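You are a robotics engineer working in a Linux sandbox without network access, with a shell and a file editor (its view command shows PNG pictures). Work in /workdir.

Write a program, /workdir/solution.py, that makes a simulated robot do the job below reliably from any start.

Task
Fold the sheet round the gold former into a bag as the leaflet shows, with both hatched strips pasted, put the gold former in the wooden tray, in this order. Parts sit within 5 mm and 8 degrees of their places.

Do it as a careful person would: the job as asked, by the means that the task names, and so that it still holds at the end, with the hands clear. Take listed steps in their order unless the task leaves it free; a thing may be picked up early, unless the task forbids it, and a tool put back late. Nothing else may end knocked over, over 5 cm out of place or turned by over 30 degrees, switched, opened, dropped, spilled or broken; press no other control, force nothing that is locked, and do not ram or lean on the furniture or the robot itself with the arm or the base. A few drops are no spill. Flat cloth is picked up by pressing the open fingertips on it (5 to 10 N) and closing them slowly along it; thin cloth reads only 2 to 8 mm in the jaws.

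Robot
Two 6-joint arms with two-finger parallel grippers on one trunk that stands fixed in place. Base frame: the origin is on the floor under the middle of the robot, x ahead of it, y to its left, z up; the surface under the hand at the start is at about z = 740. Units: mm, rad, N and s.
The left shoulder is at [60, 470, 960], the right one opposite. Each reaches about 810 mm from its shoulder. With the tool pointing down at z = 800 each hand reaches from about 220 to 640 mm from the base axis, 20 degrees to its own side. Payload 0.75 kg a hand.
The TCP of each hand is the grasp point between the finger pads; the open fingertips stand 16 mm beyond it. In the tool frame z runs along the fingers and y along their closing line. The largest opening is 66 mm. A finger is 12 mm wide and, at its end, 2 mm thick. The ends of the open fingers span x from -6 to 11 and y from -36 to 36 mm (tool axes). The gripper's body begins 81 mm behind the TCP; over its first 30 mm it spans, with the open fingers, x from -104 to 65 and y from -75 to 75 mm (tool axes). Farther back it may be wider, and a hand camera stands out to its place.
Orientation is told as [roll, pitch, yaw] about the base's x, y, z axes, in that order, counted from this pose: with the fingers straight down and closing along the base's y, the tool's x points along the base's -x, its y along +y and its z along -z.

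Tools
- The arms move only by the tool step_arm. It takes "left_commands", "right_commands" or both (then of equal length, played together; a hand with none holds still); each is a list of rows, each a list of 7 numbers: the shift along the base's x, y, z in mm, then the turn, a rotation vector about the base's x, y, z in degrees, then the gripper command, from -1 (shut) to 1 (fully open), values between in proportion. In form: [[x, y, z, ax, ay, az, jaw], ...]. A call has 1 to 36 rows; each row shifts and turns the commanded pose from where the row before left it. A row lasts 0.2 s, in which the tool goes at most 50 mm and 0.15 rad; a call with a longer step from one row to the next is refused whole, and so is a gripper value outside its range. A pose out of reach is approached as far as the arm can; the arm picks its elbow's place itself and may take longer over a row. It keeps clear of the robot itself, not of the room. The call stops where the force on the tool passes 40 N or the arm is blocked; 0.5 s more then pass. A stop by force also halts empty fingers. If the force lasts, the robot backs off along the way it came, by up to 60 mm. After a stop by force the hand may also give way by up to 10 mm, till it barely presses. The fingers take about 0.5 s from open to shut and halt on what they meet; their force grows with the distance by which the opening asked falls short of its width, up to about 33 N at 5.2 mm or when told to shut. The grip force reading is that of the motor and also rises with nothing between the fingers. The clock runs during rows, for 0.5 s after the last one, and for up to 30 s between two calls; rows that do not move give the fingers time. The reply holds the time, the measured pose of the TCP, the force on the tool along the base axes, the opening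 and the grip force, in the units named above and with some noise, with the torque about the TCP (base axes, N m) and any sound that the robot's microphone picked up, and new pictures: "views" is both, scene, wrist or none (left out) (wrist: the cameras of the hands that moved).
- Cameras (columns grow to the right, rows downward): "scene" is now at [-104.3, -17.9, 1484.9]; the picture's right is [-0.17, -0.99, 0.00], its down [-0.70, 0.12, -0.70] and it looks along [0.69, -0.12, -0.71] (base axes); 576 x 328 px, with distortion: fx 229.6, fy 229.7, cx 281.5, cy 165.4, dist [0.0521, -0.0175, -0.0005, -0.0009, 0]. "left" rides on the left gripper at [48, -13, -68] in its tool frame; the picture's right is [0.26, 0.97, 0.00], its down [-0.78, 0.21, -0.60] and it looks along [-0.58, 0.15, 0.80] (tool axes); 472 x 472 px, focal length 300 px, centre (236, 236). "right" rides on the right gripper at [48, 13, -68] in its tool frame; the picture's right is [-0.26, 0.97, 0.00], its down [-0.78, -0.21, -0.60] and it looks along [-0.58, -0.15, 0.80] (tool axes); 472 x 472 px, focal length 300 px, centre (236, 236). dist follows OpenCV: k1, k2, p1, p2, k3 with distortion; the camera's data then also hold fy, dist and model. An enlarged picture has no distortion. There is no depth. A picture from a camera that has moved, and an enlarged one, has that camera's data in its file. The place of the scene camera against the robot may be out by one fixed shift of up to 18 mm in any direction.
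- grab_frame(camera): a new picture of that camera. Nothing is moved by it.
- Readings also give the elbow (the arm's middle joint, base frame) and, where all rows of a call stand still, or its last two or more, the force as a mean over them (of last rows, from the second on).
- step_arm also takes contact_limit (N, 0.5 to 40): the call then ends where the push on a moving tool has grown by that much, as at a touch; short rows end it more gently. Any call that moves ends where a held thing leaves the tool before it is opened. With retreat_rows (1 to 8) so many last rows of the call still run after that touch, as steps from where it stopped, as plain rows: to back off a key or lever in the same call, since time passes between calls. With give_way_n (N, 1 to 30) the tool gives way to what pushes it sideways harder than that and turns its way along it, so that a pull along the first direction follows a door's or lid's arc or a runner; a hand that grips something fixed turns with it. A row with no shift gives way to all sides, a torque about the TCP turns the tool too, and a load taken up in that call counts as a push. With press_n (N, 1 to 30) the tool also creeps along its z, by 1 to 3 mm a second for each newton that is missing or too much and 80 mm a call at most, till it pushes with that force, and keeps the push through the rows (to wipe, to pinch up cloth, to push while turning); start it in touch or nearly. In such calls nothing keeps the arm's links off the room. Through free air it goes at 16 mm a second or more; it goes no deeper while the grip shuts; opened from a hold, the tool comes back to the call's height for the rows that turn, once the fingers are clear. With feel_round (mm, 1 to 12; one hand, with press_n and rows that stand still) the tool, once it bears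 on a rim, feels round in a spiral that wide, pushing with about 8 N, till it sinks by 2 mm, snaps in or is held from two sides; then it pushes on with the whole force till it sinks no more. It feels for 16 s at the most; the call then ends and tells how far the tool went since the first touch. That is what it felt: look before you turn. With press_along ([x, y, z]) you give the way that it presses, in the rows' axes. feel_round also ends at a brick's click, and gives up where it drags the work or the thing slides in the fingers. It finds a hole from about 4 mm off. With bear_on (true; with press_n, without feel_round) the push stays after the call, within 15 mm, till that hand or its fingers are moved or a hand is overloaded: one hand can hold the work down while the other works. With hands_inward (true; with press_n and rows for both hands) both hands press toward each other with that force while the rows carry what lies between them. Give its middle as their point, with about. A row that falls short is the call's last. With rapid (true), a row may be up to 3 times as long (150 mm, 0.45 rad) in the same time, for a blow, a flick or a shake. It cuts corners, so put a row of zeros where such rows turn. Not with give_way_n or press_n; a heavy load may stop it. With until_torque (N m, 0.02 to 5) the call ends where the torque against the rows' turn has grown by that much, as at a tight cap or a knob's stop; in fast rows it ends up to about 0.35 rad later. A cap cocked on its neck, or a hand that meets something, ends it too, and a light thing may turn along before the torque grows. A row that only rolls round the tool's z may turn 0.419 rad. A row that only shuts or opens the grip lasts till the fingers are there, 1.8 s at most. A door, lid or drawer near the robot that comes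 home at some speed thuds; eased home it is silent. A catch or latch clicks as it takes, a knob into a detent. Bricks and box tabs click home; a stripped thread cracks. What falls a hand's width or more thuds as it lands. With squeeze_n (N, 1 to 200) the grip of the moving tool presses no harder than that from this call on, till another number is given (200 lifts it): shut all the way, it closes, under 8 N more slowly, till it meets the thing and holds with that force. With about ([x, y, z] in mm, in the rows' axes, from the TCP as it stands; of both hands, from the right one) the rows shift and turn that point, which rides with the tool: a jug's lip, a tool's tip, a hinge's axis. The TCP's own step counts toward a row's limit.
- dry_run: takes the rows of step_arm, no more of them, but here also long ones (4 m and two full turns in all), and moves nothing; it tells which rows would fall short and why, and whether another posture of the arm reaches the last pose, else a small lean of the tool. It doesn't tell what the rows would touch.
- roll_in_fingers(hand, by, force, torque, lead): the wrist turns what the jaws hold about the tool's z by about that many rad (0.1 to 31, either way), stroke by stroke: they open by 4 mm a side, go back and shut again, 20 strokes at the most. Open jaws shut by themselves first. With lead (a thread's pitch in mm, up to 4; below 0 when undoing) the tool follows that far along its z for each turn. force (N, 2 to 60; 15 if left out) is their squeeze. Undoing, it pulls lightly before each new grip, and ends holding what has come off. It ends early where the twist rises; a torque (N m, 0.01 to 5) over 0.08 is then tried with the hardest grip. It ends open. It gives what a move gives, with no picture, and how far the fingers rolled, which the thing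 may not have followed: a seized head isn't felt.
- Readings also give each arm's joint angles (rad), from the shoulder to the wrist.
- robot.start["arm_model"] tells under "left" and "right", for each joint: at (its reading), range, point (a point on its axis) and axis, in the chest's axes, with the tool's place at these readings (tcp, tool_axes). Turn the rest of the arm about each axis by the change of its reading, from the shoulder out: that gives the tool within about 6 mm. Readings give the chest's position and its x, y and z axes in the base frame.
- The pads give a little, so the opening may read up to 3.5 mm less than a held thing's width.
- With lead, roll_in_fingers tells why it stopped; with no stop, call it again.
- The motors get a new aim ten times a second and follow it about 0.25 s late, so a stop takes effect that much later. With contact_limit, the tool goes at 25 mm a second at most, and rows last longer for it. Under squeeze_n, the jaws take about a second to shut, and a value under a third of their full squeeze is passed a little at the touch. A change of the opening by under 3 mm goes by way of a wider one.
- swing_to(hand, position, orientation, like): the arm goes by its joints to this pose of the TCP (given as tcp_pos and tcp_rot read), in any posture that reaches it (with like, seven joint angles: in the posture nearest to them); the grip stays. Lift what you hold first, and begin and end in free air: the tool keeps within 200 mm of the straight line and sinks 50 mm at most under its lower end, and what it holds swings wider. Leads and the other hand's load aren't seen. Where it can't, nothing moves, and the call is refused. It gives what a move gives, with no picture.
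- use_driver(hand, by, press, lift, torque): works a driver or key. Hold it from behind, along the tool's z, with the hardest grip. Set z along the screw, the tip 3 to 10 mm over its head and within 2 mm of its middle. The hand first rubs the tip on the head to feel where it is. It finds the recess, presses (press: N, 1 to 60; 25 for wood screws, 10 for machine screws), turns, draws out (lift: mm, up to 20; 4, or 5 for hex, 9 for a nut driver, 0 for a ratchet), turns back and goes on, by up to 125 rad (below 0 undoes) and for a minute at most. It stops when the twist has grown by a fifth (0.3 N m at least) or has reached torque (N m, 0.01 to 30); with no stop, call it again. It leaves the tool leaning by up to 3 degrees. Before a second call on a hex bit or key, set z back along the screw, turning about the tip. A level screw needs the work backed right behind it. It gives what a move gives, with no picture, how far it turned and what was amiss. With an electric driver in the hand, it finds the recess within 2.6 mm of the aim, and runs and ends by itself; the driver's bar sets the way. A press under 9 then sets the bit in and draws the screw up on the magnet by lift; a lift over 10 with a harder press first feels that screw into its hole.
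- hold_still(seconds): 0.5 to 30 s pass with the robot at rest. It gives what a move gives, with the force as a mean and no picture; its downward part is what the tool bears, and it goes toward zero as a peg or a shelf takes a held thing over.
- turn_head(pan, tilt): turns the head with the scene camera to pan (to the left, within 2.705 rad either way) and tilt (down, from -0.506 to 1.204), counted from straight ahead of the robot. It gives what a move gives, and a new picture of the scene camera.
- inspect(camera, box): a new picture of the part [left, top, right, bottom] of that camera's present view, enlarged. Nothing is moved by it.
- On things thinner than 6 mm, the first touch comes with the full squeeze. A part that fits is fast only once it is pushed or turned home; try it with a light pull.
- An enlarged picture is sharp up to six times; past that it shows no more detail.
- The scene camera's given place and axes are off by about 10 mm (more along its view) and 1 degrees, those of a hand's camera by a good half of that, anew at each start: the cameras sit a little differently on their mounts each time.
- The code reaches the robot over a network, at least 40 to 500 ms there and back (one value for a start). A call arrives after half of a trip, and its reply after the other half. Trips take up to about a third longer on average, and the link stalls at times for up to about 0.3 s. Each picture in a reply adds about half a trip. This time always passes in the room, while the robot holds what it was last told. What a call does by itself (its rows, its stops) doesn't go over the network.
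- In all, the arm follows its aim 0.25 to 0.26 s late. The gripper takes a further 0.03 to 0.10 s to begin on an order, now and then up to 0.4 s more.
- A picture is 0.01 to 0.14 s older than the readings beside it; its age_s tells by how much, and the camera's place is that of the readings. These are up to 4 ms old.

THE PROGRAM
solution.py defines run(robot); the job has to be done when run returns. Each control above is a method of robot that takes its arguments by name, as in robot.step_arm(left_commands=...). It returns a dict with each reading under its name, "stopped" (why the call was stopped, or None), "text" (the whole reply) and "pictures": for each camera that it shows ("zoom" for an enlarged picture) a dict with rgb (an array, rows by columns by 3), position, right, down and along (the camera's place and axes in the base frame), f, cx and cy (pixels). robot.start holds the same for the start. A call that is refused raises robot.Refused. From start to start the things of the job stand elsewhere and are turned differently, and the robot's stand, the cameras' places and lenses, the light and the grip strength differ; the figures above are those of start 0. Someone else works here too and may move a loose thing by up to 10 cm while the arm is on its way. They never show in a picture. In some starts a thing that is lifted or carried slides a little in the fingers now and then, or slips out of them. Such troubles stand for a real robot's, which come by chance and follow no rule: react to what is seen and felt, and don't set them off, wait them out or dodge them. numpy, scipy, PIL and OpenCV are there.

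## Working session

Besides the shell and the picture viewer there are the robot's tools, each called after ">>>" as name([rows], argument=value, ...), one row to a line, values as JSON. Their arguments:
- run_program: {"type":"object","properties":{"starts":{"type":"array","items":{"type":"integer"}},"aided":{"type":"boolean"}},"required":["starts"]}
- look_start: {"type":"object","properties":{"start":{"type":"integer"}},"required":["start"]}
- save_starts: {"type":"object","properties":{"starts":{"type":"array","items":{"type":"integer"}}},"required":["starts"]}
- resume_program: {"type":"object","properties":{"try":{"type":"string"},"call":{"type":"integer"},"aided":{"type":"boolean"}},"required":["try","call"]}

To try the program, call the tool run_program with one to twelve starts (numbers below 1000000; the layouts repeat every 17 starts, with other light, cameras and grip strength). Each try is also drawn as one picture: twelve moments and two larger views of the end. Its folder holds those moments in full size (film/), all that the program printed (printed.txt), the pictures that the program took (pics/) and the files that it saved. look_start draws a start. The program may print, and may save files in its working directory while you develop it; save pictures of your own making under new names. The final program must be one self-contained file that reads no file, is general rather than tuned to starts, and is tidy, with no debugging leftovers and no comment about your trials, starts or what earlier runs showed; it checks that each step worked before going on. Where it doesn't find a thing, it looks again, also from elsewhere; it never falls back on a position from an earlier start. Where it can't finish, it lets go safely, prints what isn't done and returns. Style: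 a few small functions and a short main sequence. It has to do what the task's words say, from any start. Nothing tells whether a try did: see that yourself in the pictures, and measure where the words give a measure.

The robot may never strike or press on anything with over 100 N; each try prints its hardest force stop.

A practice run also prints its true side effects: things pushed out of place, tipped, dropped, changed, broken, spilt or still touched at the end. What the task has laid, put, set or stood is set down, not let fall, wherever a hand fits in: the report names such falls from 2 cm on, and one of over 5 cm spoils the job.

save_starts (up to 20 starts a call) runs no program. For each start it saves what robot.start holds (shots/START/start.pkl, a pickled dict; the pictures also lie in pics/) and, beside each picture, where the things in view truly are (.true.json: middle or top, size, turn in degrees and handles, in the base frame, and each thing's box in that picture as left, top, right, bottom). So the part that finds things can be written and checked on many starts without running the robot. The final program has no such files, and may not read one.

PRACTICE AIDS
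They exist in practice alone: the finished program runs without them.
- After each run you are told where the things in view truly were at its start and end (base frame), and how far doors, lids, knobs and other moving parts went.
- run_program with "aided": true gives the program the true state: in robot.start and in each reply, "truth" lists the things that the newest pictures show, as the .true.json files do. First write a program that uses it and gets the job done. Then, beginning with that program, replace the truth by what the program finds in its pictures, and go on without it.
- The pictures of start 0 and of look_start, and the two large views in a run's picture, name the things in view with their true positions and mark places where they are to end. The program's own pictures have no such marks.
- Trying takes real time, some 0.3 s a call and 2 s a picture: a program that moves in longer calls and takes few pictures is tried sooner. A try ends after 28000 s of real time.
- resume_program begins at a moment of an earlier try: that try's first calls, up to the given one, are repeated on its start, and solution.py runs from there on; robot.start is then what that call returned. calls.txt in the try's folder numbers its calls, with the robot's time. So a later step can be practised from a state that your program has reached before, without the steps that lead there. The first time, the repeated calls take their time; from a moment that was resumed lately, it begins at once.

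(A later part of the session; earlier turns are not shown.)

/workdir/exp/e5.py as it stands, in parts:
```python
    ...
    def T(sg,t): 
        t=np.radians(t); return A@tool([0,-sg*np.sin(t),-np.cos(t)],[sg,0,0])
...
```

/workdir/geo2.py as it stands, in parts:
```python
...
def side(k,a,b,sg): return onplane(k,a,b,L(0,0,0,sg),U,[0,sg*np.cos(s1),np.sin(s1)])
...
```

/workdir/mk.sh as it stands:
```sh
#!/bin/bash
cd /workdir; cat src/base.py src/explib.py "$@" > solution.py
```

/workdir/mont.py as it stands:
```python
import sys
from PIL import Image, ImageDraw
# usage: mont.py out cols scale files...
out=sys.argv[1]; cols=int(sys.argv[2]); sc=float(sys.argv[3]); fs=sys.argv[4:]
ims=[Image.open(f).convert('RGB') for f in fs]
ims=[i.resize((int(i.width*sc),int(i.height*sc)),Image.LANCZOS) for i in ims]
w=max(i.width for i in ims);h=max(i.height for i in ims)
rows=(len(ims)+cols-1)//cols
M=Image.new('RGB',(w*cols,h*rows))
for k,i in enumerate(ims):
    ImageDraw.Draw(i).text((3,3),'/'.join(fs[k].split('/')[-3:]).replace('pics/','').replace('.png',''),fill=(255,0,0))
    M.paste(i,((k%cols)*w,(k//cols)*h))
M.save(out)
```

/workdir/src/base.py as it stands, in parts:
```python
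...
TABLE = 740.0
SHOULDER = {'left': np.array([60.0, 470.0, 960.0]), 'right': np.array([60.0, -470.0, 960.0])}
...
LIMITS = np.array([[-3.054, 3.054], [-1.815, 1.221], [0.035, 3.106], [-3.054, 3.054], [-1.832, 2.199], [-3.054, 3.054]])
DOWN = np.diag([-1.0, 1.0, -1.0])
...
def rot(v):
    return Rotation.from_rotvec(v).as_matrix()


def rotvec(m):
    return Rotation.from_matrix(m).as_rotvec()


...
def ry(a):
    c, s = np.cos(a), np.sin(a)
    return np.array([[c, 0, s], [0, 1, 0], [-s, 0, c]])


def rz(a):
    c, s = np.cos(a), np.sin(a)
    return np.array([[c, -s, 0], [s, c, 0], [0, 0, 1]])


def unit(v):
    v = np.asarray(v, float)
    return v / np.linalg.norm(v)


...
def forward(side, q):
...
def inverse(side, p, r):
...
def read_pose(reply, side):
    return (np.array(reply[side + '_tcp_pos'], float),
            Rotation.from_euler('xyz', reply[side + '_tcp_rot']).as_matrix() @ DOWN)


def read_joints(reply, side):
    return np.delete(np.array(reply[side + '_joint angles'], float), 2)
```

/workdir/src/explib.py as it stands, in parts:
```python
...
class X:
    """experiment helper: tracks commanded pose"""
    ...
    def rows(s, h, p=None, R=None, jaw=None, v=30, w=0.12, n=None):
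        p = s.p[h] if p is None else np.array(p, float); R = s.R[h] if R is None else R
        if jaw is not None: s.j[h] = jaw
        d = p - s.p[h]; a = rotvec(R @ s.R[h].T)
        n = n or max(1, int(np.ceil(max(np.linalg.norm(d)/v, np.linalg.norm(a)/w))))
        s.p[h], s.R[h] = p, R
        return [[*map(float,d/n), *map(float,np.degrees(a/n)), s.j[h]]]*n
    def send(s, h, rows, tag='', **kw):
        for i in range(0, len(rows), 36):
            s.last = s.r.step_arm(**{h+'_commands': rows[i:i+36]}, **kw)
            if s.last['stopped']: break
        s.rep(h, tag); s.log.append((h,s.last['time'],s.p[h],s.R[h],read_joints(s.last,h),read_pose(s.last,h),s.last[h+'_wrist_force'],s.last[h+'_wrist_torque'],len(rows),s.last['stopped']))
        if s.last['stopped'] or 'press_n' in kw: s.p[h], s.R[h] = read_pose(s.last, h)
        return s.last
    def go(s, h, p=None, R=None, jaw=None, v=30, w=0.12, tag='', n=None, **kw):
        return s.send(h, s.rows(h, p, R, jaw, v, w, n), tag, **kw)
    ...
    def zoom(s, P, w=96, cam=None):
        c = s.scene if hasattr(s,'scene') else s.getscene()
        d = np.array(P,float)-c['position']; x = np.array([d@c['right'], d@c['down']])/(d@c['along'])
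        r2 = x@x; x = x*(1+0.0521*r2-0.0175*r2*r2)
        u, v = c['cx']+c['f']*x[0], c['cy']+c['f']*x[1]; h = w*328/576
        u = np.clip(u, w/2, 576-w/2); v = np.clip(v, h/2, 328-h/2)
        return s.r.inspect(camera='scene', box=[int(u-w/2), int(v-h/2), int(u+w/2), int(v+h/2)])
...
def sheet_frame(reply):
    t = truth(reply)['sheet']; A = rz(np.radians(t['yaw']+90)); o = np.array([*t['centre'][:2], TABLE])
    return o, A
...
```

```bash
cd /workdir; head -5 runs/009_start4/printed.txt | cut -c1-170; python3 mont.py pics/m1.png 4 0.75 $(ls runs/009_start4/pics/*zoom.png | head -8)
```

```text
 t=11.0 l at [339.6 342.3 774.7] err [-0.59  1.33  6.84] rerr [-0.8  0.5 -0.3] F [0.8, 1.3, 2.9] w 26.0 g 0.0 
 TRUTH LS=11.4 LB=6.4 RS=11.4 RB=6.4 LT=-0.0 RT=-0.0 LP=-0.0 RP=-0.0 B=19.9 | sheet [348.0, 166.0, 740.0] -94.0 t0 | gold former [381.0, 163.0, 765.0] -94.0 t0 | paste bo
 TRUTH LS=17.6 LB=10.1 RS=11.9 RB=6.4 LT=-0.0 RT=-0.0 LP=-0.0 RP=-0.0 B=19.9 | sheet [350.0, 149.0, 740.0] -90.0 t0 | gold former [384.0, 149.0, 765.0] -90.0 t0 | paste b
 TRUTH LS=43.5 LB=22.9 RS=11.9 RB=6.4 LT=-0.0 RT=-0.0 LP=-0.0 RP=-0.0 B=19.9 | sheet [351.0, 140.0, 740.0] -88.0 t0 | gold former [384.0, 141.0, 765.0] -88.0 t0 | paste b
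 TRUTH LS=62.5 LB=22.5 RS=11.9 RB=6.4 LT=-0.0 RT=-0.0 LP=-0.0 RP=-0.0 B=19.9 | sheet [351.0, 139.0, 740.0] -88.0 t0 | gold former [384.0, 141.0, 765.0] -88.0 t0 | paste b
```

View /workdir/pics/m1.png

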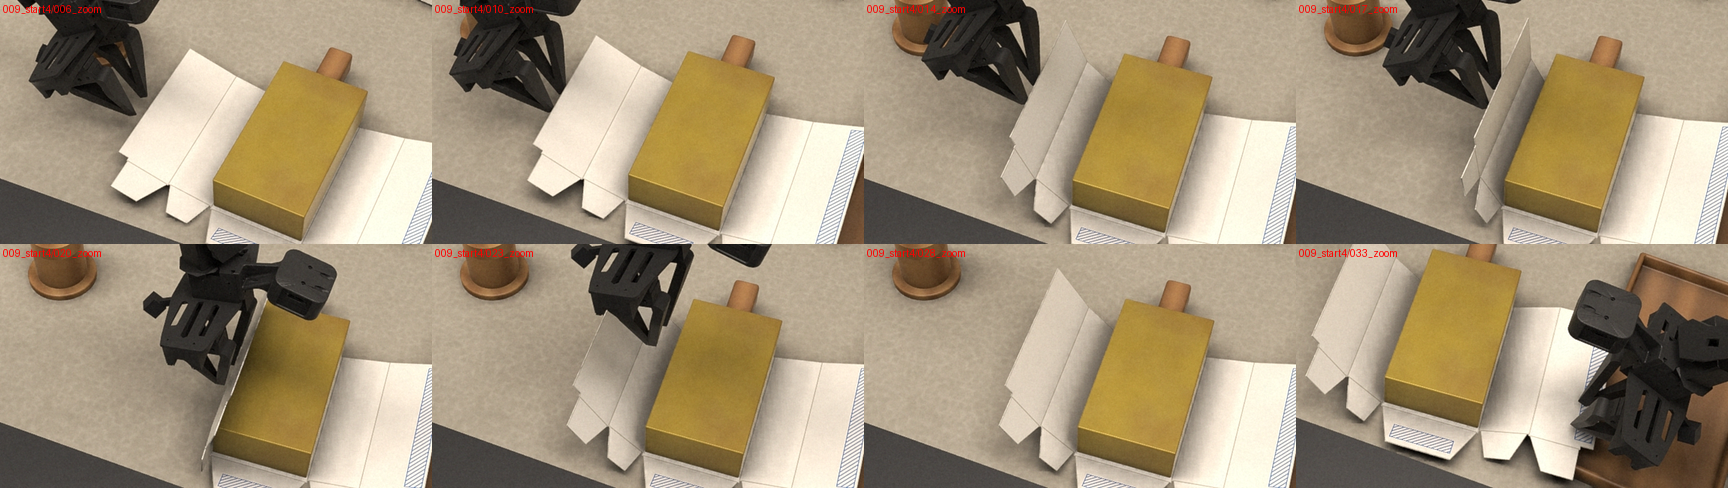

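```bash
cd /workdir
cat >> src/explib.py <<'E'
def jrows(x,h,q1,jaw=None,step=0.09):
    q0=inverse(h,x.p[h],x.R[h]); n=max(1,int(np.ceil(np.abs(q1-q0).max()/step))); rows=[]
    for i in range(1,n+1):
        p,R=forward(h,q0+(q1-q0)*i/n); rows+=x.rows(h,p,R,jaw,v=48,w=0.145)
    return rows
def okq(q,m=0.12):
    return q is not None and (q>LIMITS[:,0]+m).all() and (q<LIMITS[:,1]-m).all() and q[4]>0.25 and q[2]>0.45
E
cat > exp/e6.py <<'E'
def run(robot):
    x = X(robot); o,A=sheet_frame(robot.start); W=lambda *p:o+A@np.array(p,float)
    rng=np.random.default_rng(1); data=[]
    park={h:inverse(h,np.array([330,s*470,1080.]),DOWN) for h,s in (('left',1),('right',-1))}
    for h in park: x.send(h,jrows(x,h,park[h]),tag=None)
    sc=[x.zoom(W(10,0,20),w) for w in (170,110)]
    for h in ('left','right'):
        c=robot.start['pictures'][h]; p0,R0=read_pose(robot.start,h)
        cp=R0.T@(c['position']-p0); cR=R0.T@np.array([c['right'],c['down'],c['along']]).T
        az=np.arctan2(*(o-SHOULDER[h])[1::-1]); k=0
        for _ in range(100000):
            R=rz(az+rng.uniform(-1.2,1.2))@ry(-rng.uniform(0,0.95))@rz(rng.uniform(-1.7,1.7))@DOWN
            d=R@cR@unit([rng.uniform(-.15,.15),rng.uniform(-.42,-.15),1])
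            p=W(0,0,35)-d*rng.uniform(190,290)-R@cp
            q=inverse(h,p,R)
            if not okq(q) or p[2]<850 or (p[2]<930 and (p-100*R[:,2])[1]>290): continue
            x.send(h,jrows(x,h,q),tag=None)
            for j in range(2):
                dq=rng.normal(size=6)*rng.choice([0.004,0.01,0.02]); x.send(h,jrows(x,h,inverse(h,x.p[h],x.R[h])+dq)+x.rows(h,n=2)*int(rng.integers(2)),tag=None)
            r=x.go(h,tag=None,views='wrist'); data.append((h,len(x.log)-1,r)); k+=1
            if k==26: break
        x.send(h,jrows(x,h,park[h]),tag=None)
    pickle.dump((robot.start,sc,data,x.log),open('cal.pkl','wb'))
    print([l[-1] for l in x.log if l[-1]])
E
./mk.sh exp/e6.py
```

```text
(no output)
```

>>> run_program(starts=[5,8,9], aided=true)

```text
start 5: the program ran to its end; ended at 431 s after 225 calls; force stops 0; side effects: none; picture: runs/010_start5/film.png
truly, at the start (base frame, mm): white scored sheet middle [410.0, 79.0, 740.0], turned -20.0 degrees; gold former middle [422.0, 111.0, 765.0], turned -20.0 degrees; tray top [384.0, -198.0, 745.0], turned -72.0 degrees; white scored sheet left back flap middle [290.0, 124.0, 760.0], turned to 6.4 degrees (shut 90.0, open 0.0); white scored sheet bottom flap middle [375.0, -17.0, 748.0], turned to 19.9 degrees (shut 90.0, open 0.0); white scored sheet left side flap middle [341.0, 106.0, 745.0], turned to 11.4 degrees (shut 90.0, open 0.0); wooden tray middle [384.0, -198.0, 750.0], turned -72.0 degrees; white scored sheet left tuck flap middle [309.0, 18.0, 745.0], turned to -0.0 degrees (shut 90.0, open 0.0); white scored sheet left point flap middle [259.0, 32.0, 759.0], turned to -0.0 degrees (shut 90.0, open 0.0); white scored sheet right tuck flap middle [449.0,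 -33.0, 746.0], turned to -0.0 degrees (shut 90.0, open 0.0); white scored sheet right point flap middle [497.0, -55.0, 759.0], turned to -0.0 degrees (shut 90.0, open 0.0); white scored sheet right side flap middle [481.0, 55.0, 746.0], turned to 11.4 degrees (shut 90.0, open 0.0); white scored sheet right back flap middle [532.0, 36.0, 760.0], turned to 6.4 degrees (shut 90.0, open 0.0); paste bottle middle [380.0, 430.0, 821.0], turned -90.0 degrees
truly, at the end (base frame, mm): white scored sheet middle [410.0, 79.0, 740.0], turned -20.0 degrees; gold former middle [422.0, 111.0, 765.0], turned -20.0 degrees; tray top [384.0, -198.0, 745.0], turned -72.0 degrees; paste bottle middle [380.0, 430.0, 821.0], turned -90.0 degrees; wooden tray middle [384.0, -198.0, 750.0], turned -72.0 degrees
truly, parts that move: white scored sheet left back flap turns from 90 (shut) to 0 (open) degrees: 6.4 at the start, 6.4 to 6.4 on the way, 6.4 at the end; white scored sheet bottom flap turns from 90 (shut) to 0 (open) degrees: 19.9 at the start, 19.9 to 19.9 on the way, 19.9 at the end; white scored sheet left side flap turns from 90 (shut) to 0 (open) degrees: 11.4 at the start, 11.4 to 11.4 on the way, 11.4 at the end; white scored sheet left tuck flap turns from 90 (shut) to 0 (open) degrees: -0 at the start, -0 to -0 on the way, -0 at the end; white scored sheet left point flap turns from 90 (shut) to 0 (open) degrees: -0 at the start, -0 to -0 on the way, -0 at the end; white scored sheet right tuck flap turns from 90 (shut) to 0 (open) degrees: -0 at the start, -0 to -0 on the way, -0 at the end; white scored sheet right point flap turns from 90 (shut) to 0 (open) degrees: -0 at the start, -0 to -0 on the way, -0 at the end; white scored sheet right side flap turns from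 90 (shut) to 0 (open) degrees: 11.4 at the start, 11.4 to 11.4 on the way, 11.4 at the end
[]

start 8: the program ran to its end; ended at 401 s after 218 calls; force stops 0; side effects: none; picture: runs/010_start8/film.png
truly, at the start (base frame, mm): white scored sheet middle [408.0, 120.0, 740.0], turned 107.0 degrees; gold former middle [376.0, 110.0, 765.0], turned 107.0 degrees; tray top [405.0, -125.0, 745.0], turned -86.0 degrees; white scored sheet right back flap middle [369.0, 243.0, 760.0], turned to 6.4 degrees (shut 90.0, open 0.0); white scored sheet right side flap middle [384.0, 191.0, 746.0], turned to 11.4 degrees (shut 90.0, open 0.0); white scored sheet right point flap middle [462.0, 270.0, 759.0], turned to -0.0 degrees (shut 90.0, open 0.0); white scored sheet right tuck flap middle [474.0, 219.0, 746.0], turned to -0.0 degrees (shut 90.0, open 0.0); paste bottle middle [380.0, 430.0, 821.0], turned -90.0 degrees; white scored sheet bottom flap middle [506.0, 150.0, 748.0], turned to 19.9 degrees (shut 90.0, open 0.0); white scored sheet left side flap middle [429.0, 48.0, 745.0], turned to 11.4 degrees (shut 90.0, open 0.0); wooden tray middle [405.0, -125.0, 750.0], turned -86.0 degrees; white scored sheet left tuck flap middle [518.0, 76.0, 745.0], turned to -0.0 degrees (shut 90.0, open 0.0); white scored sheet left back flap middle [446.0, -3.0, 760.0], turned to 6.4 degrees (shut 90.0, open 0.0); white scored sheet left point flap middle [537.0, 28.0, 759.0], turned to -0.0 degrees (shut 90.0, open 0.0); leaflet middle [687.0, 233.0, 873.0], turned -95.0 degrees
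truly, at the end (base frame, mm): white scored sheet middle [408.0, 120.0, 740.0], turned 107.0 degrees; gold former middle [376.0, 110.0, 765.0], turned 107.0 degrees; tray top [405.0, -125.0, 745.0], turned -86.0 degrees; paste bottle middle [380.0, 430.0, 821.0], turned -90.0 degrees; white scored sheet right back flap middle [369.0, 243.0, 760.0], turned to 6.4 degrees (shut 90.0, open 0.0); white scored sheet right point flap middle [462.0, 270.0, 759.0], turned to -0.0 degrees (shut 90.0, open 0.0); white scored sheet right side flap middle [384.0, 191.0, 746.0], turned to 11.4 degrees (shut 90.0, open 0.0); white scored sheet right tuck flap middle [474.0, 219.0, 746.0], turned to -0.0 degrees (shut 90.0, open 0.0)
truly, parts that move: white scored sheet right back flap turns from 90 (shut) to 0 (open) degrees: 6.4 at the start, 6.4 to 6.4 on the way, 6.4 at the end; white scored sheet right side flap turns from 90 (shut) to 0 (open) degrees: 11.4 at the start, 11.4 to 11.4 on the way, 11.4 at the end; white scored sheet right point flap turns from 90 (shut) to 0 (open) degrees: -0 at the start, -0 to -0 on the way, -0 at the end; white scored sheet right tuck flap turns from 90 (shut) to 0 (open) degrees: -0 at the start, -0 to -0 on the way, -0 at the end; white scored sheet bottom flap turns from 90 (shut) to 0 (open) degrees: 19.9 at the start, 19.9 to 19.9 on the way, 19.9 at the end; white scored sheet left side flap turns from 90 (shut) to 0 (open) degrees: 11.4 at the start, 11.4 to 11.4 on the way, 11.4 at the end; white scored sheet left tuck flap turns from 90 (shut) to 0 (open) degrees: -0 at the start, -0 to -0 on the way, -0 at the end; white scored sheet left back flap turns from 90 (shut) to 0 (open) degrees: 6.4 at the start, 6.4 to 6.4 on the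 way, 6.4 at the end
[]

start 9: the program ran to its end; ended at 534 s after 229 calls; force stops 0; side effects: none; picture: runs/010_start9/film.png
truly, at the start (base frame, mm): white scored sheet middle [359.0, 3.0, 740.0], turned 106.0 degrees; gold former middle [327.0, -6.0, 765.0], turned 106.0 degrees; tray top [470.0, -242.0, 745.0], turned -96.0 degrees; white scored sheet left back flap middle [392.0, -120.0, 760.0], turned to 6.4 degrees (shut 90.0, open 0.0); wooden tray middle [470.0, -242.0, 750.0], turned -96.0 degrees; white scored sheet left side flap middle [378.0, -69.0, 745.0], turned to 11.4 degrees (shut 90.0, open 0.0); white scored sheet left point flap middle [485.0, -93.0, 759.0], turned to -0.0 degrees (shut 90.0, open 0.0); white scored sheet right back flap middle [323.0, 127.0, 760.0], turned to 6.4 degrees (shut 90.0, open 0.0); white scored sheet right side flap middle [337.0, 75.0, 746.0], turned to 11.4 degrees (shut 90.0, open 0.0); white scored sheet left tuck flap middle [468.0, -44.0, 745.0], turned to -0.0 degrees (shut 90.0, open 0.0); white scored sheet right point flap middle [417.0, 152.0, 759.0], turned to -0.0 degrees (shut 90.0, open 0.0); paste bottle middle [380.0, 330.0, 821.0], turned -90.0 degrees; white scored sheet right tuck flap middle [427.0, 100.0, 746.0], turned to -0.0 degrees (shut 90.0, open 0.0); white scored sheet bottom flap middle [458.0, 31.0, 748.0], turned to 19.9 degrees (shut 90.0, open 0.0); leaflet middle [648.0, 83.0, 873.0], turned -95.0 degrees; finished printed bag middle [760.0, -280.0, 820.0], turned -98.0 degrees
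truly, at the end (base frame, mm): white scored sheet middle [354.0, 12.0, 740.0], turned 100.0 degrees; gold former middle [320.0, 7.0, 765.0], turned 99.0 degrees; tray top [470.0, -242.0, 745.0], turned -96.0 degrees; paste bottle middle [380.0, 330.0, 821.0], turned -90.0 degrees; wooden tray middle [470.0, -242.0, 750.0], turned -96.0 degrees
truly, parts that move: white scored sheet left back flap turns from 90 (shut) to 0 (open) degrees: 6.4 at the start, 6.4 to 7.6 on the way, 7.6 at the end; white scored sheet left side flap turns from 90 (shut) to 0 (open) degrees: 11.4 at the start, 8.6 to 11.4 on the way, 8.6 at the end; white scored sheet left point flap turns from 90 (shut) to 0 (open) degrees: -0 at the start, -0 to -0 on the way, -0 at the end; white scored sheet right back flap turns from 90 (shut) to 0 (open) degrees: 6.4 at the start, 6.4 to 6.4 on the way, 6.4 at the end; white scored sheet right side flap turns from 90 (shut) to 0 (open) degrees: 11.4 at the start, 11.4 to 12 on the way, 12 at the end; white scored sheet left tuck flap turns from 90 (shut) to 0 (open) degrees: -0 at the start, -0 to -0 on the way, -0 at the end; white scored sheet right point flap turns from 90 (shut) to 0 (open) degrees: -0 at the start, -0 to -0 on the way, -0 at the end; white scored sheet right tuck flap turns from 90 (shut) to 0 (open) degrees: -0 at the start, -0 to -0 on the way, -0 at the end
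[]
```

```bash
cd /workdir; python3 mont.py pics/m1.png 5 0.62 $(for s in 5 8 9; do ls runs/010_start$s/pics/*zoom.png | head -1;  ls runs/010_start$s/pics/*left.png | sed -n '2p;5p';  ls runs/010_start$s/pics/*right.png | sed -n '3p;6p'; done)
```

```text
(no output)
```

View /workdir/pics/m1.png

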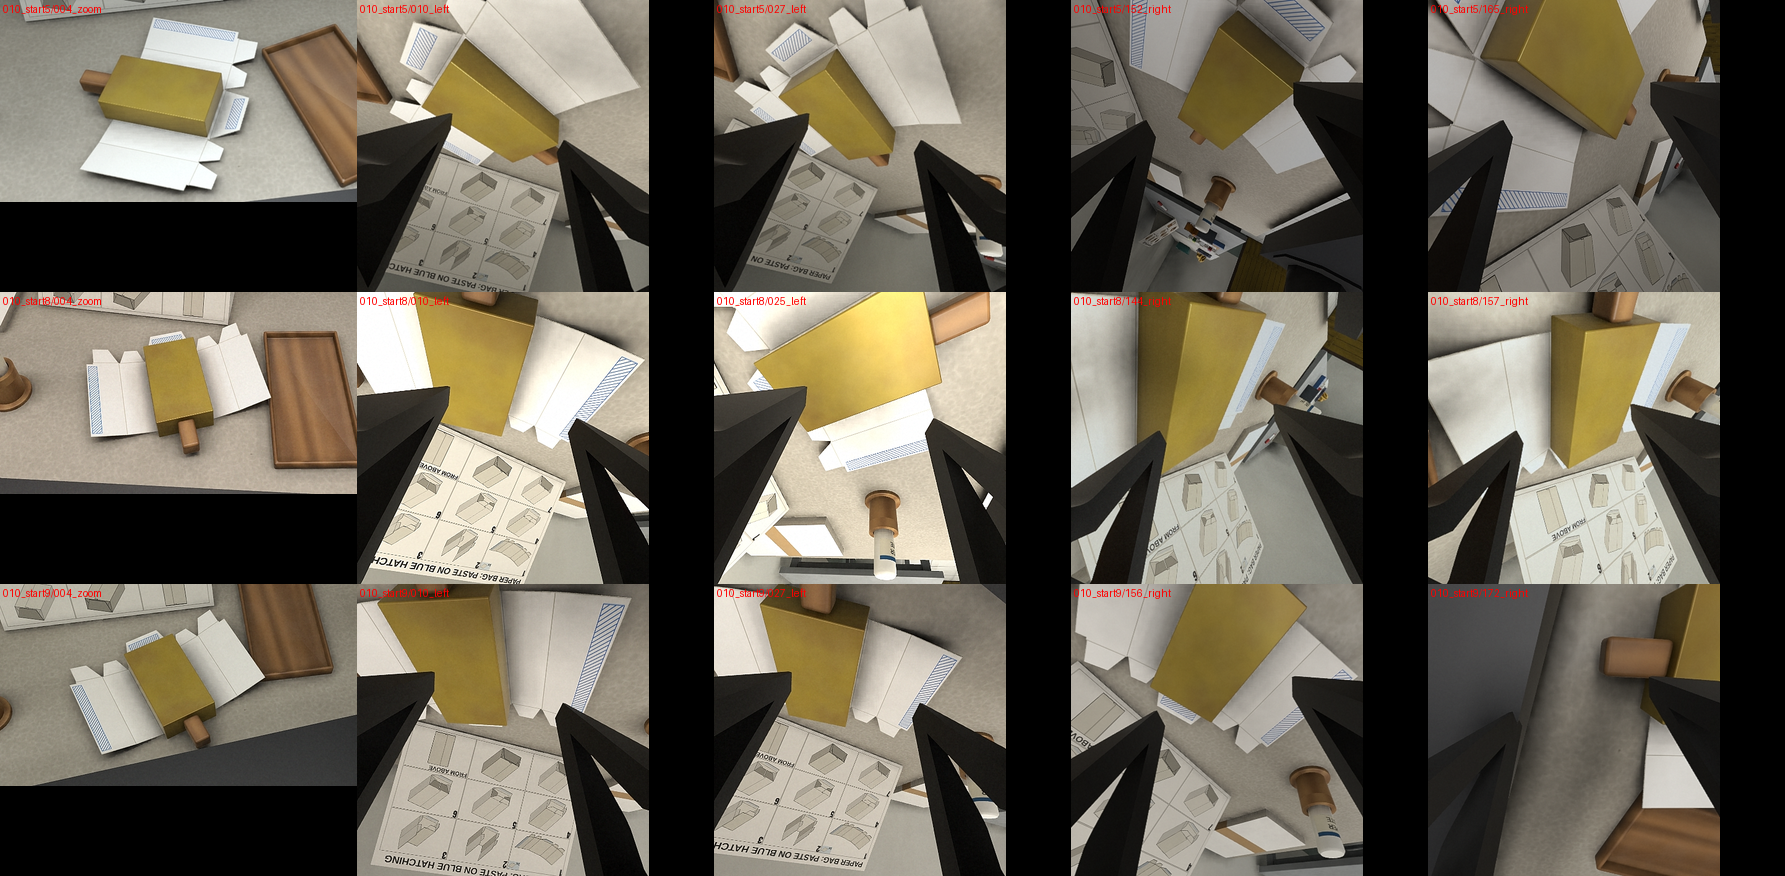

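```bash
cd /workdir; cat > src/vision.py <<'E'


# ---------------------------------------------------------------- pictures

class View:
    """An undistorted picture with its camera's place and the colour measures that the fits use."""

    def __init__(self, picture):
        self.rgb = np.asarray(picture['rgb'])
        self.pos = np.array(picture['position'], float)
        axes = np.array([picture['right'], picture['down'], picture['along']], float).T
        self.axes = rot(rotvec(axes))
        self.f, self.centre = float(picture['f']), np.array([picture['cx'], picture['cy']]) - 0.5
        im = cv2.GaussianBlur(self.rgb.astype(np.float32), (0, 0), 0.8)
        top, low = im.max(2), im.min(2)
        pale = (top - low < 0.35 * top) & (top > 0.45 * np.percentile(top, 95))
        white = np.median(im[pale], axis=0) if pale.sum() > 200 else np.full(3, 150.0)
        r, g, b = np.moveaxis(im / white.astype(np.float32), 2, 0)
        self.light = np.log((r + g + b) / 3 + 0.25)
        self.yellow = ((r + g) / 2 - b) / ((r + g) / 2 + 0.08)
        self.tint = (r + g) / 2 - b
        self.hue = (r - g) / np.maximum(r - b, 0.02)
        self.red = (r - g) / (r + 0.08)
        self.dark = (np.maximum(r, b) < 0.42) & (self.yellow < 0.25)
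        self.gold = (self.yellow > 0.33) & (self.hue < 0.38)
        self.wood = (self.yellow > 0.17) & (self.hue > 0.44) & (self.hue < 0.8) & ~self.dark

    def project(self, points, pos=None, axes=None):
        d = (np.asarray(points) - (self.pos if pos is None else pos)) @ (self.axes if axes is None else axes)
        return self.centre + self.f * d[..., :2] / np.maximum(d[..., 2:], 1.0)

    def ray(self, pixel):
        d = (np.asarray(pixel, float) - self.centre) / self.f
        return np.concatenate([d, np.ones(d.shape[:-1] + (1,))], -1) @ self.axes.T

    def on_level(self, pixel, z):
        d = self.ray(pixel)
        return self.pos + d * (z - self.pos[2]) / d[..., 2:]

    def inside(self, pixel, margin=2):
        h, w = self.light.shape
        return ((pixel > margin) & (pixel < [w - 1 - margin, h - 1 - margin])).all(-1)

    def sample(self, image, pixel):
        pixel = np.atleast_2d(np.asarray(pixel, np.float32))
        grid = np.clip(pixel.reshape(pixel.shape[0], -1, 2), -9, 9999)
        out = cv2.remap(image.astype(np.float32), grid, None, cv2.INTER_LINEAR, borderMode=cv2.BORDER_REPLICATE)
        return out.reshape(pixel.shape[:-1])


COLOUR, PAPER, LINE, FOLD = range(4)


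def find_edges(view, pixel, normal, kind, reach):
    """For each model point, up to three offsets along its normal at which the picture has an edge of its kind."""
    steps = np.arange(-reach - 4, reach + 5)
    grid = pixel[:, None] + steps[None, :, None] * normal[:, None]
    light, tint = view.sample(view.light, grid), view.sample(view.tint, grid)
    blocked = (view.sample(view.dark, grid) > 0.5) | ~view.inside(grid, 0)

    def at(a, k):
        return a[:, 4 + k:a.shape[1] - 4 + k]
    dims = (at(light, -1) - at(light, 1) + at(light, -2) - at(light, 2)) / 2
    pales = (at(tint, -1) - at(tint, 1) + at(tint, -2) - at(tint, 2)) / 2
    ridge = np.minimum(at(light, -2) + at(light, -3), at(light, 2) + at(light, 3)) / 2 - at(light, 0)
    score = np.choose(kind[:, None], [pales / 0.07, np.maximum(dims - pales, -0.6 * dims) / 0.035,
                                      ridge / 0.025, np.abs(dims) / 0.04])
    covered = np.any([at(blocked, k) for k in range(-4, 5)], 0)
    peak = (score[:, 1:-1] > score[:, :-2]) & (score[:, 1:-1] >= score[:, 2:]) & ~covered[:, 1:-1]
    height = np.where(peak, score[:, 1:-1], 0)
    best = np.argsort(-height, 1)[:, :3]
    a, b, c = (np.take_along_axis(score, best + k, 1) for k in range(3))
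    offset = best + 1 - reach + np.clip(0.5 * (a - c) / np.minimum(a - 2 * b + c, -1e-6), -0.5, 0.5)
    height = np.take_along_axis(height, best, 1)
    offset[(height < 1) | (height < 0.4 * height[:, :1])] = np.nan
    return offset, ~covered[:, reach]


def hidden(points, eye, polygons):
    """Which points lie behind one of the flat convex polygons, seen from the eye."""
    ray = points - eye
    length = np.linalg.norm(ray, axis=1)
    out = np.zeros(len(points), bool)
    for p in polygons:
        n = np.cross(p[1] - p[0], p[2] - p[1])
        t = ((p[0] - eye) @ n) / (ray @ n + 1e-9)
        inward = np.cross(n, np.roll(p, -1, 0) - p)
        within = ((eye + t[:, None] * ray) @ inward.T > (p * inward).sum(1)).all(1)
        out |= within & (t > 0) & ((1 - t) * length > 0.6)
    return out


class Fit:
    """Lays a wire model on the edges of one picture.

    The unknowns are the model's state and six numbers that correct the camera (turn about a pivot, shift).
    spread is their prior standard deviation; a zero keeps one fixed.
    """

    def __init__(self, view, model, state, spread, turn=0.0, shift=0.0, pivot=None):
        self.view, self.model = view, model
        self.prior = np.r_[state, np.zeros(6)]
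        self.x = self.prior.copy()
        self.spread = np.r_[np.broadcast_to(spread, len(state)), [turn] * 3, [shift] * 3]
        self.free = np.flatnonzero(self.spread)
        self.pivot = view.pos if pivot is None else pivot
        self.share, self.count = 0.0, 0
        self.information = np.zeros((len(self.x), len(self.x)))

    @property
    def state(self):
        return self.x[:-6].copy()

    def camera(self, x=None):
        x = self.x if x is None else x
        r = rot(x[-6:-3])
        return self.pivot + r @ (self.view.pos - self.pivot) + x[-3:], r @ self.view.axes

    def samples(self, kinds):
        """Points along the visible edges, as weights on the model's corners, with pixel, outward normal and kind."""
        view, (pos, axes) = self.view, self.camera()
        corners = self.model.corners(self.state)
        weights, ahead, middle, kind = [], [], [], []
        for i, j, k, inner in self.model.edges(corners, pos):
            if k in kinds:
                size = view.f / max(np.linalg.norm((corners[i] + corners[j]) / 2 - pos), 80)
                n = int(np.clip(np.linalg.norm(corners[j] - corners[i]) * size / 6, 1, 40))
                w = np.zeros((n, len(corners)))
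                w[:, j] = (np.arange(n) + 0.7) / (n + 0.4)
                w[:, i] = 1 - w[:, j]
                weights.append(w)
                ahead += [unit(corners[j] - corners[i])] * n
                middle += [inner] * n
                kind += [k] * n
        weights = np.vstack(weights)
        points = weights @ corners
        pixel = view.project(points, pos, axes)
        normal = (view.project(points + ahead, pos, axes) - pixel)[:, ::-1] * [1, -1]
        normal /= np.linalg.norm(normal, axis=1, keepdims=True) + 1e-9
        inward = view.project(0.98 * points + 0.02 * np.array(middle), pos, axes) - pixel
        normal *= np.where((normal * inward).sum(1) > 0, -1, 1)[:, None]
        seen = view.inside(pixel) & ((points - pos) @ axes[:, 2] > 25)
        seen &= ~hidden(points, pos, self.model.faces(corners))
        return weights[seen], pixel[seen], normal[seen], np.array(kind)[seen]

    def refine(self, reaches, kinds=(COLOUR, PAPER, LINE, FOLD)):
        for reach in reaches:
            weights, pixel, normal, kind = self.samples(kinds)
            if len(pixel) < 6:
                self.share, self.count = 0.0, 0
                break
            offsets, clear = find_edges(self.view, pixel, normal, kind, reach)

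            def moved(x):
                now = self.view.project(weights @ self.model.corners(x[:-6]), *self.camera(x))
                return ((now - pixel) * normal).sum(1)
            steps = np.diag(self.spread)[self.free]
            slope = np.array([moved(self.x + 0.01 * s) * 100 for s in steps]).reshape(len(steps), len(pixel)).T
            pull = (self.prior - self.x)[self.free] / self.spread[self.free]
            d = np.zeros(len(steps))
            for scale in np.geomspace(reach, max(1.0, reach / 5), 6):
                miss = np.nan_to_num(offsets - (slope @ d)[:, None], nan=1e3)
                miss = miss[np.arange(len(miss)), np.abs(miss).argmin(1)]
                w = 1 / (1 + (miss / scale) ** 2) ** 2 / (4 + scale ** 2)
                normal_matrix = slope.T @ (slope * w[:, None])
                d += np.linalg.solve(normal_matrix + np.eye(len(d)), slope.T @ (w * miss) + pull - d)
            self.x += d @ steps
            self.count = int((np.abs(miss) < 1.5).sum())
            self.share = self.count / max(clear.sum(), 1)
            self.information[np.ix_(self.free, self.free)] = normal_matrix / np.outer(*[self.spread[self.free]] * 2)
        return self


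# ---------------------------------------------------------------- the sheet and the former

# State of the work: the sheet's place, the former's place on it, and the nine crease angles.
(X, Y, YAW, FORMER_U, FORMER_V, FORMER_YAW, L_SIDE, L_BACK, L_TUCK, L_POINT,
 R_SIDE, R_BACK, R_TUCK, R_POINT, BOTTOM) = range(15)
FLAT = np.r_[np.zeros(6), np.radians([11.4, 6.4, 0, 0, 11.4, 6.4, 0, 0, 20])]
BOX_FACES = [(0, 1, 3, 2), (4, 6, 7, 5), (0, 4, 5, 1), (2, 3, 7, 6), (0, 2, 6, 4), (1, 5, 7, 3)]


def box(us, vs, zs):
    return np.array([[u, v, z] for u in us for v in vs for z in zs], float)


def outline(corners, faces, eye):
    """The edges of a convex body that border its image."""
    sides = set()
    for face in faces:
        p = corners[list(face)]
        if np.cross(p[1] - p[0], p[2] - p[1]) @ (eye - p[0]) > 0:
            sides ^= {tuple(sorted(e)) for e in zip(face, face[1:] + face[:1])}
    return sides


class Work:
    """Wire model of sheet and former. Sheet axes: u toward the handle, v to its left, z up from the table."""
    FORMER = np.vstack([box((-77.3, 92.7), (-49, 49), (1, 49)), box((92.7, 144.7), (-14, 14), (11, 39))])

    @staticmethod
    def place(state, points):
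        return np.asarray(points, float) @ rz(state[YAW]).T + [state[X], state[Y], TABLE]

    @staticmethod
    def wing(state, sign):
        """Root, outward direction and inner normal of the side flap and of the back flap on one side."""
        k = L_SIDE if sign > 0 else R_SIDE
        root, out = np.array([0, sign * 50.0, 0.5]), []
        for angle in (state[k], state[k] + state[k + 1]):
            along = np.array([0, sign * np.cos(angle), np.sin(angle)])
            out.append((root, along, np.array([0, -sign * np.sin(angle), np.cos(angle)])))
            root = root + along * (50.0 if sign > 0 else 51.3)
        return out

    @staticmethod
    def bottom(state, a, v=0.0):
        return np.array([-81.4 - a * np.cos(state[BOTTOM]), v, 0.5 + a * np.sin(state[BOTTOM])])

    def corners(self, state):
        u = np.array([1.0, 0, 0])
        former = (self.FORMER - 8 * u) @ rz(state[FORMER_YAW]).T + [8 + state[FORMER_U], state[FORMER_V], 0]
        p = [[-81.4, -50, 0.5], [81.5, -50, 0.5], [81.5, 50, 0.5], [-81.4, 50, 0.5]]
        p += [self.bottom(state, a, v) for a, v in ((0, 49), (48, 32), (48, -32), (0, -49))]
        for sign, k in ((1, L_TUCK), (-1, R_TUCK)):
            (r1, a1, n1), (r2, a2, n2) = self.wing(state, sign)
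            p += [r1 - 78.6 * u, r2 - 78.6 * u, r2 + 81.5 * u, r1 + 81.5 * u]
            p += [r2 - 77 * u, r2 + 61.3 * a2 - 77 * u, r2 + 61.3 * a2 + 81.5 * u, r2 + 81.5 * u]
            d = 30 * (n1 * np.sin(state[k]) - u * np.cos(state[k])) - 78.6 * u
            p += [r1 + 1.5 * a1 - 78.6 * u, r1 + 13 * a1 + d, r2 - 13 * a1 + d, r2 - 1.5 * a1 - 78.6 * u]
            d = 34 * (n2 * np.sin(state[k + 1]) - u * np.cos(state[k + 1])) - 80 * u
            p += [r2 + a2 - 80 * u, r2 + 18.5 * a2 + d, r2 + 48.5 * a2 + d, r2 + 49 * a2 - 80 * u]
        p += [r2 + b * a2 + a * u + 0.5 * n2 for a, b in ((-70.5, 42.5), (-70.5, 58.8), (76, 58.8), (76, 42.5))]
        p += [self.bottom(state, a, v) + 0.5 * Z for a, v in ((22.3, 30.2), (40.3, 30.2), (40.3, -30.2), (22.3, -30.2))]
        return self.place(state, np.vstack([former, p]))

    def faces(self, corners):
        solids = [corners[k + np.array(f)] for k in (0, 8) for f in BOX_FACES]
        return solids + list(corners[16:56].reshape(-1, 4, 3))

    def edges(self, corners, eye):
        out = [(i, j, COLOUR, corners[:8].mean(0)) for i, j in outline(corners, BOX_FACES, eye)]
        panels = corners[16:].reshape(-1, 4, 3)
        middle = panels.mean(1)
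        normal = np.cross(panels[:, 1] - panels[:, 0], panels[:, 2] - panels[:, 1])
        normal *= (np.array([1, 1, -1, -1, -1, -1, 1, 1, 1, 1, 1, 1]) / np.linalg.norm(normal, axis=1))[:, None]
        facing = ((eye - middle) * normal).sum(1) / np.linalg.norm(eye - middle, axis=1)
        for k, cut in enumerate(((), (0, 1, 2)) + ((2,), (1, 2), (0, 1, 2), (0, 1, 2)) * 2):
            out += [(16 + 4 * k + e, 17 + 4 * k + e, PAPER, middle[k]) for e in cut]
        for k, parent in ((1, 0), (3, 2), (4, 2), (5, 3), (7, 6), (8, 6), (9, 7)):
            if facing[k] * facing[parent] < 0:
                kind = PAPER
            else:
                kind = LINE if normal[k] @ normal[parent] > 0.9 else FOLD
            out.append((16 + 4 * k, 19 + 4 * k, kind, middle[k]))
        for k in (10, 11):
            if facing[k] > 0.3:
                out += [(16 + 4 * k + e, 16 + 4 * k + (e + 1) % 4, LINE, middle[k]) for e in range(4)]
        return out


WORK = Work()
E
cat > src/dbg.py <<'E'


def draw(fit, scale=1):
    im = cv2.resize(np.ascontiguousarray(fit.view.rgb), None, fx=scale, fy=scale)
    w, px, n, kind = fit.samples((0, 1, 2, 3))
    for p, k in zip(px, kind):
        cv2.circle(im, tuple(int(round(v)) for v in ((p + .5) * scale - .5) * 16), 16, [(255, 0, 0), (0, 200, 0), (255, 0, 255), (0, 160, 255)][k], -1, cv2.LINE_AA, 4)
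    cv2.putText(im, f'{fit.share:.2f} {fit.count}', (5, im.shape[0] - 8), 0, 0.6, (255, 0, 0), 2)
    return im
def sheet(ims, cols, name, scale=1):
    h = max(i.shape[0] for i in ims); w = max(i.shape[1] for i in ims); rows = (len(ims) + cols - 1) // cols
    M = np.zeros((h * rows, w * cols, 3), np.uint8)
    for k, i in enumerate(ims): M[k // cols * h:k // cols * h + i.shape[0], k % cols * w:k % cols * w + i.shape[1]] = i
    cv2.imwrite(name, cv2.resize(M, None, fx=scale, fy=scale, interpolation=cv2.INTER_AREA)[..., ::-1])
def tdict(reply):
    return {x['name'].replace('white scored ', '').replace('sheet ', '').replace(' flap',''): x for x in reply.get('truth') or []}
def true_flat(reply):
    t = tdict(reply)
    ref = {('gold former','centre'):(33.7,0),('sheet','centre'):(0,0),('bottom','centre'):(-102.4,0),('bottom','pivot'):(-81.3,0),('left back','centre'):(1.1,127.8),('left back','pivot'):(1.4,98.8),('left point','centre'):(-95.7,126),('left point','pivot'):(-80,122.3),('left side','centre'):(1.4,74.4),('left tuck','centre'):(-92,74.4),('right back','centre'):(1.1,-129.3),('right back','pivot'):(1.4,-100.3),('right point','centre'):(-95.7,-127.4),('right point','pivot'):(-80,-123.7),('right side','centre'):(1.4,-75.3),('right tuck','centre'):(-92,-75.3)}
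    a = np.array([complex(*v) for k, v in ref.items() if k[0] in t]); b = np.array([complex(*t[k[0]][k[1]][:2]) for k in ref if k[0] in t])
    r = ((b - b.mean()) * np.conj(a - a.mean())).sum(); r /= abs(r); o = b.mean() - r * a.mean()
    s = FLAT.copy(); s[:3] = o.real, o.imag, np.angle(r); return s
E
cat > cal1.py <<'E'
import pickle,sys,time
for f in ('base','vision','dbg'): exec(open(f'src/{f}.py').read())
np.set_printoptions(precision=1,suppress=True,linewidth=200)
out={}
for s in (5,8,9):
    start,sc,data,log=pickle.load(open(f'runs/010_start{s}/cal.pkl','rb'))
    st=true_flat(start); ims=[]; out[s]=[]
    for r in sc:
        v=View(r['pictures']['zoom']); f=Fit(v,WORK,st,0,0.02,20).refine((30,15),(COLOUR,)).refine((6,4,3)); ims.append(draw(f)); print('scene',np.degrees(f.x[-6:-3]).round(2),f.x[-3:],f.share)
    t=time.time();sh=[]
    for h,k,r in data:
        if s==9 and h=='right': continue
        v=View(r['pictures'][h]); p,R=read_pose(r,h)
        f=Fit(v,WORK,st,0,0.06,8,pivot=p).refine((50,30,15),(COLOUR,)).refine((12,6,4,3)); ims.append(draw(f)); sh.append(f.share)
        out[s].append((h,read_joints(r,h),p,R,v.pos,v.axes,*f.camera(),f.x[-6:],f.information[-6:,-6:],f.share,log[k]))
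    print(s,time.time()-t,np.array(sh)*10)
    if s==5: keep=ims[1:4]+ims[30:32]
    if s==8: keep+=ims[1:4]+ims[30:32]
sheet(keep,5,'pics/m1.png',0.7)
pickle.dump(out,open('calfit.pkl','wb'))
E
python3 cal1.py
```

```text
scene [-1.3  0.2 -0.4] [-5.4 -1.9 -1.8] 0.8952879581151832
scene [0.  1.1 0.3] [ 6.8 -4.5 15.4] 0.3774403470715835
5 5.728974103927612 [4.1 8.  8.4 3.2 8.9 7.3 4.8 8.2 7.6 8.  8.9 8.9 8.5 8.3 7.4 8.5 8.5 7.3 8.1 7.4 7.6 8.1 6.5 7.8 8.3 4.6 9.3 4.7 9.8 5.1 2.8 9.8 8.8 4.4 8.8 8.2 4.7 9.  9.7 9.4 9.5 8.6 8.3 5.4 9.4 8.8 9.4 3.6 8.3
 8.9 9.2 9.4]
scene [-0.2  0.5  0.6] [-3.4 -5.5 -3.4] 0.9522292993630573
scene [-0.2  0.6  0.6] [-2.9 -5.6 -2.3] 0.9634408602150538
8 4.7486817836761475 [9.2 7.6 8.3 8.  8.2 7.3 8.4 8.5 8.8 7.6 8.3 7.8 9.3 7.7 7.5 6.7 8.4 7.4 8.8 7.4 8.3 8.8 5.5 8.5 8.2 7.7 8.2 7.6 7.6 8.2 7.4 9.7 6.  7.9 8.5 7.8 8.7 8.1 8.7 8.1 7.7 7.6 7.8 7.9 7.4 8.7 8.1 8.9 7.9
 8.  8.4 8.6]
scene [ 0.2  0.2 -0.5] [  2.4 -10.1   5.1] 0.873015873015873
scene [ 0.3  0.7 -0.6] [ -2.2 -10.4  20.5] 0.5214592274678111
9 2.7464237213134766 [9.  8.1 9.2 9.5 8.6 9.4 5.5 9.7 9.1 9.6 9.2 5.7 9.5 8.4 9.2 9.3 9.1 9.6 8.8 9.1 9.1 8.5 8.1 8.1 8.9 9.5]
```

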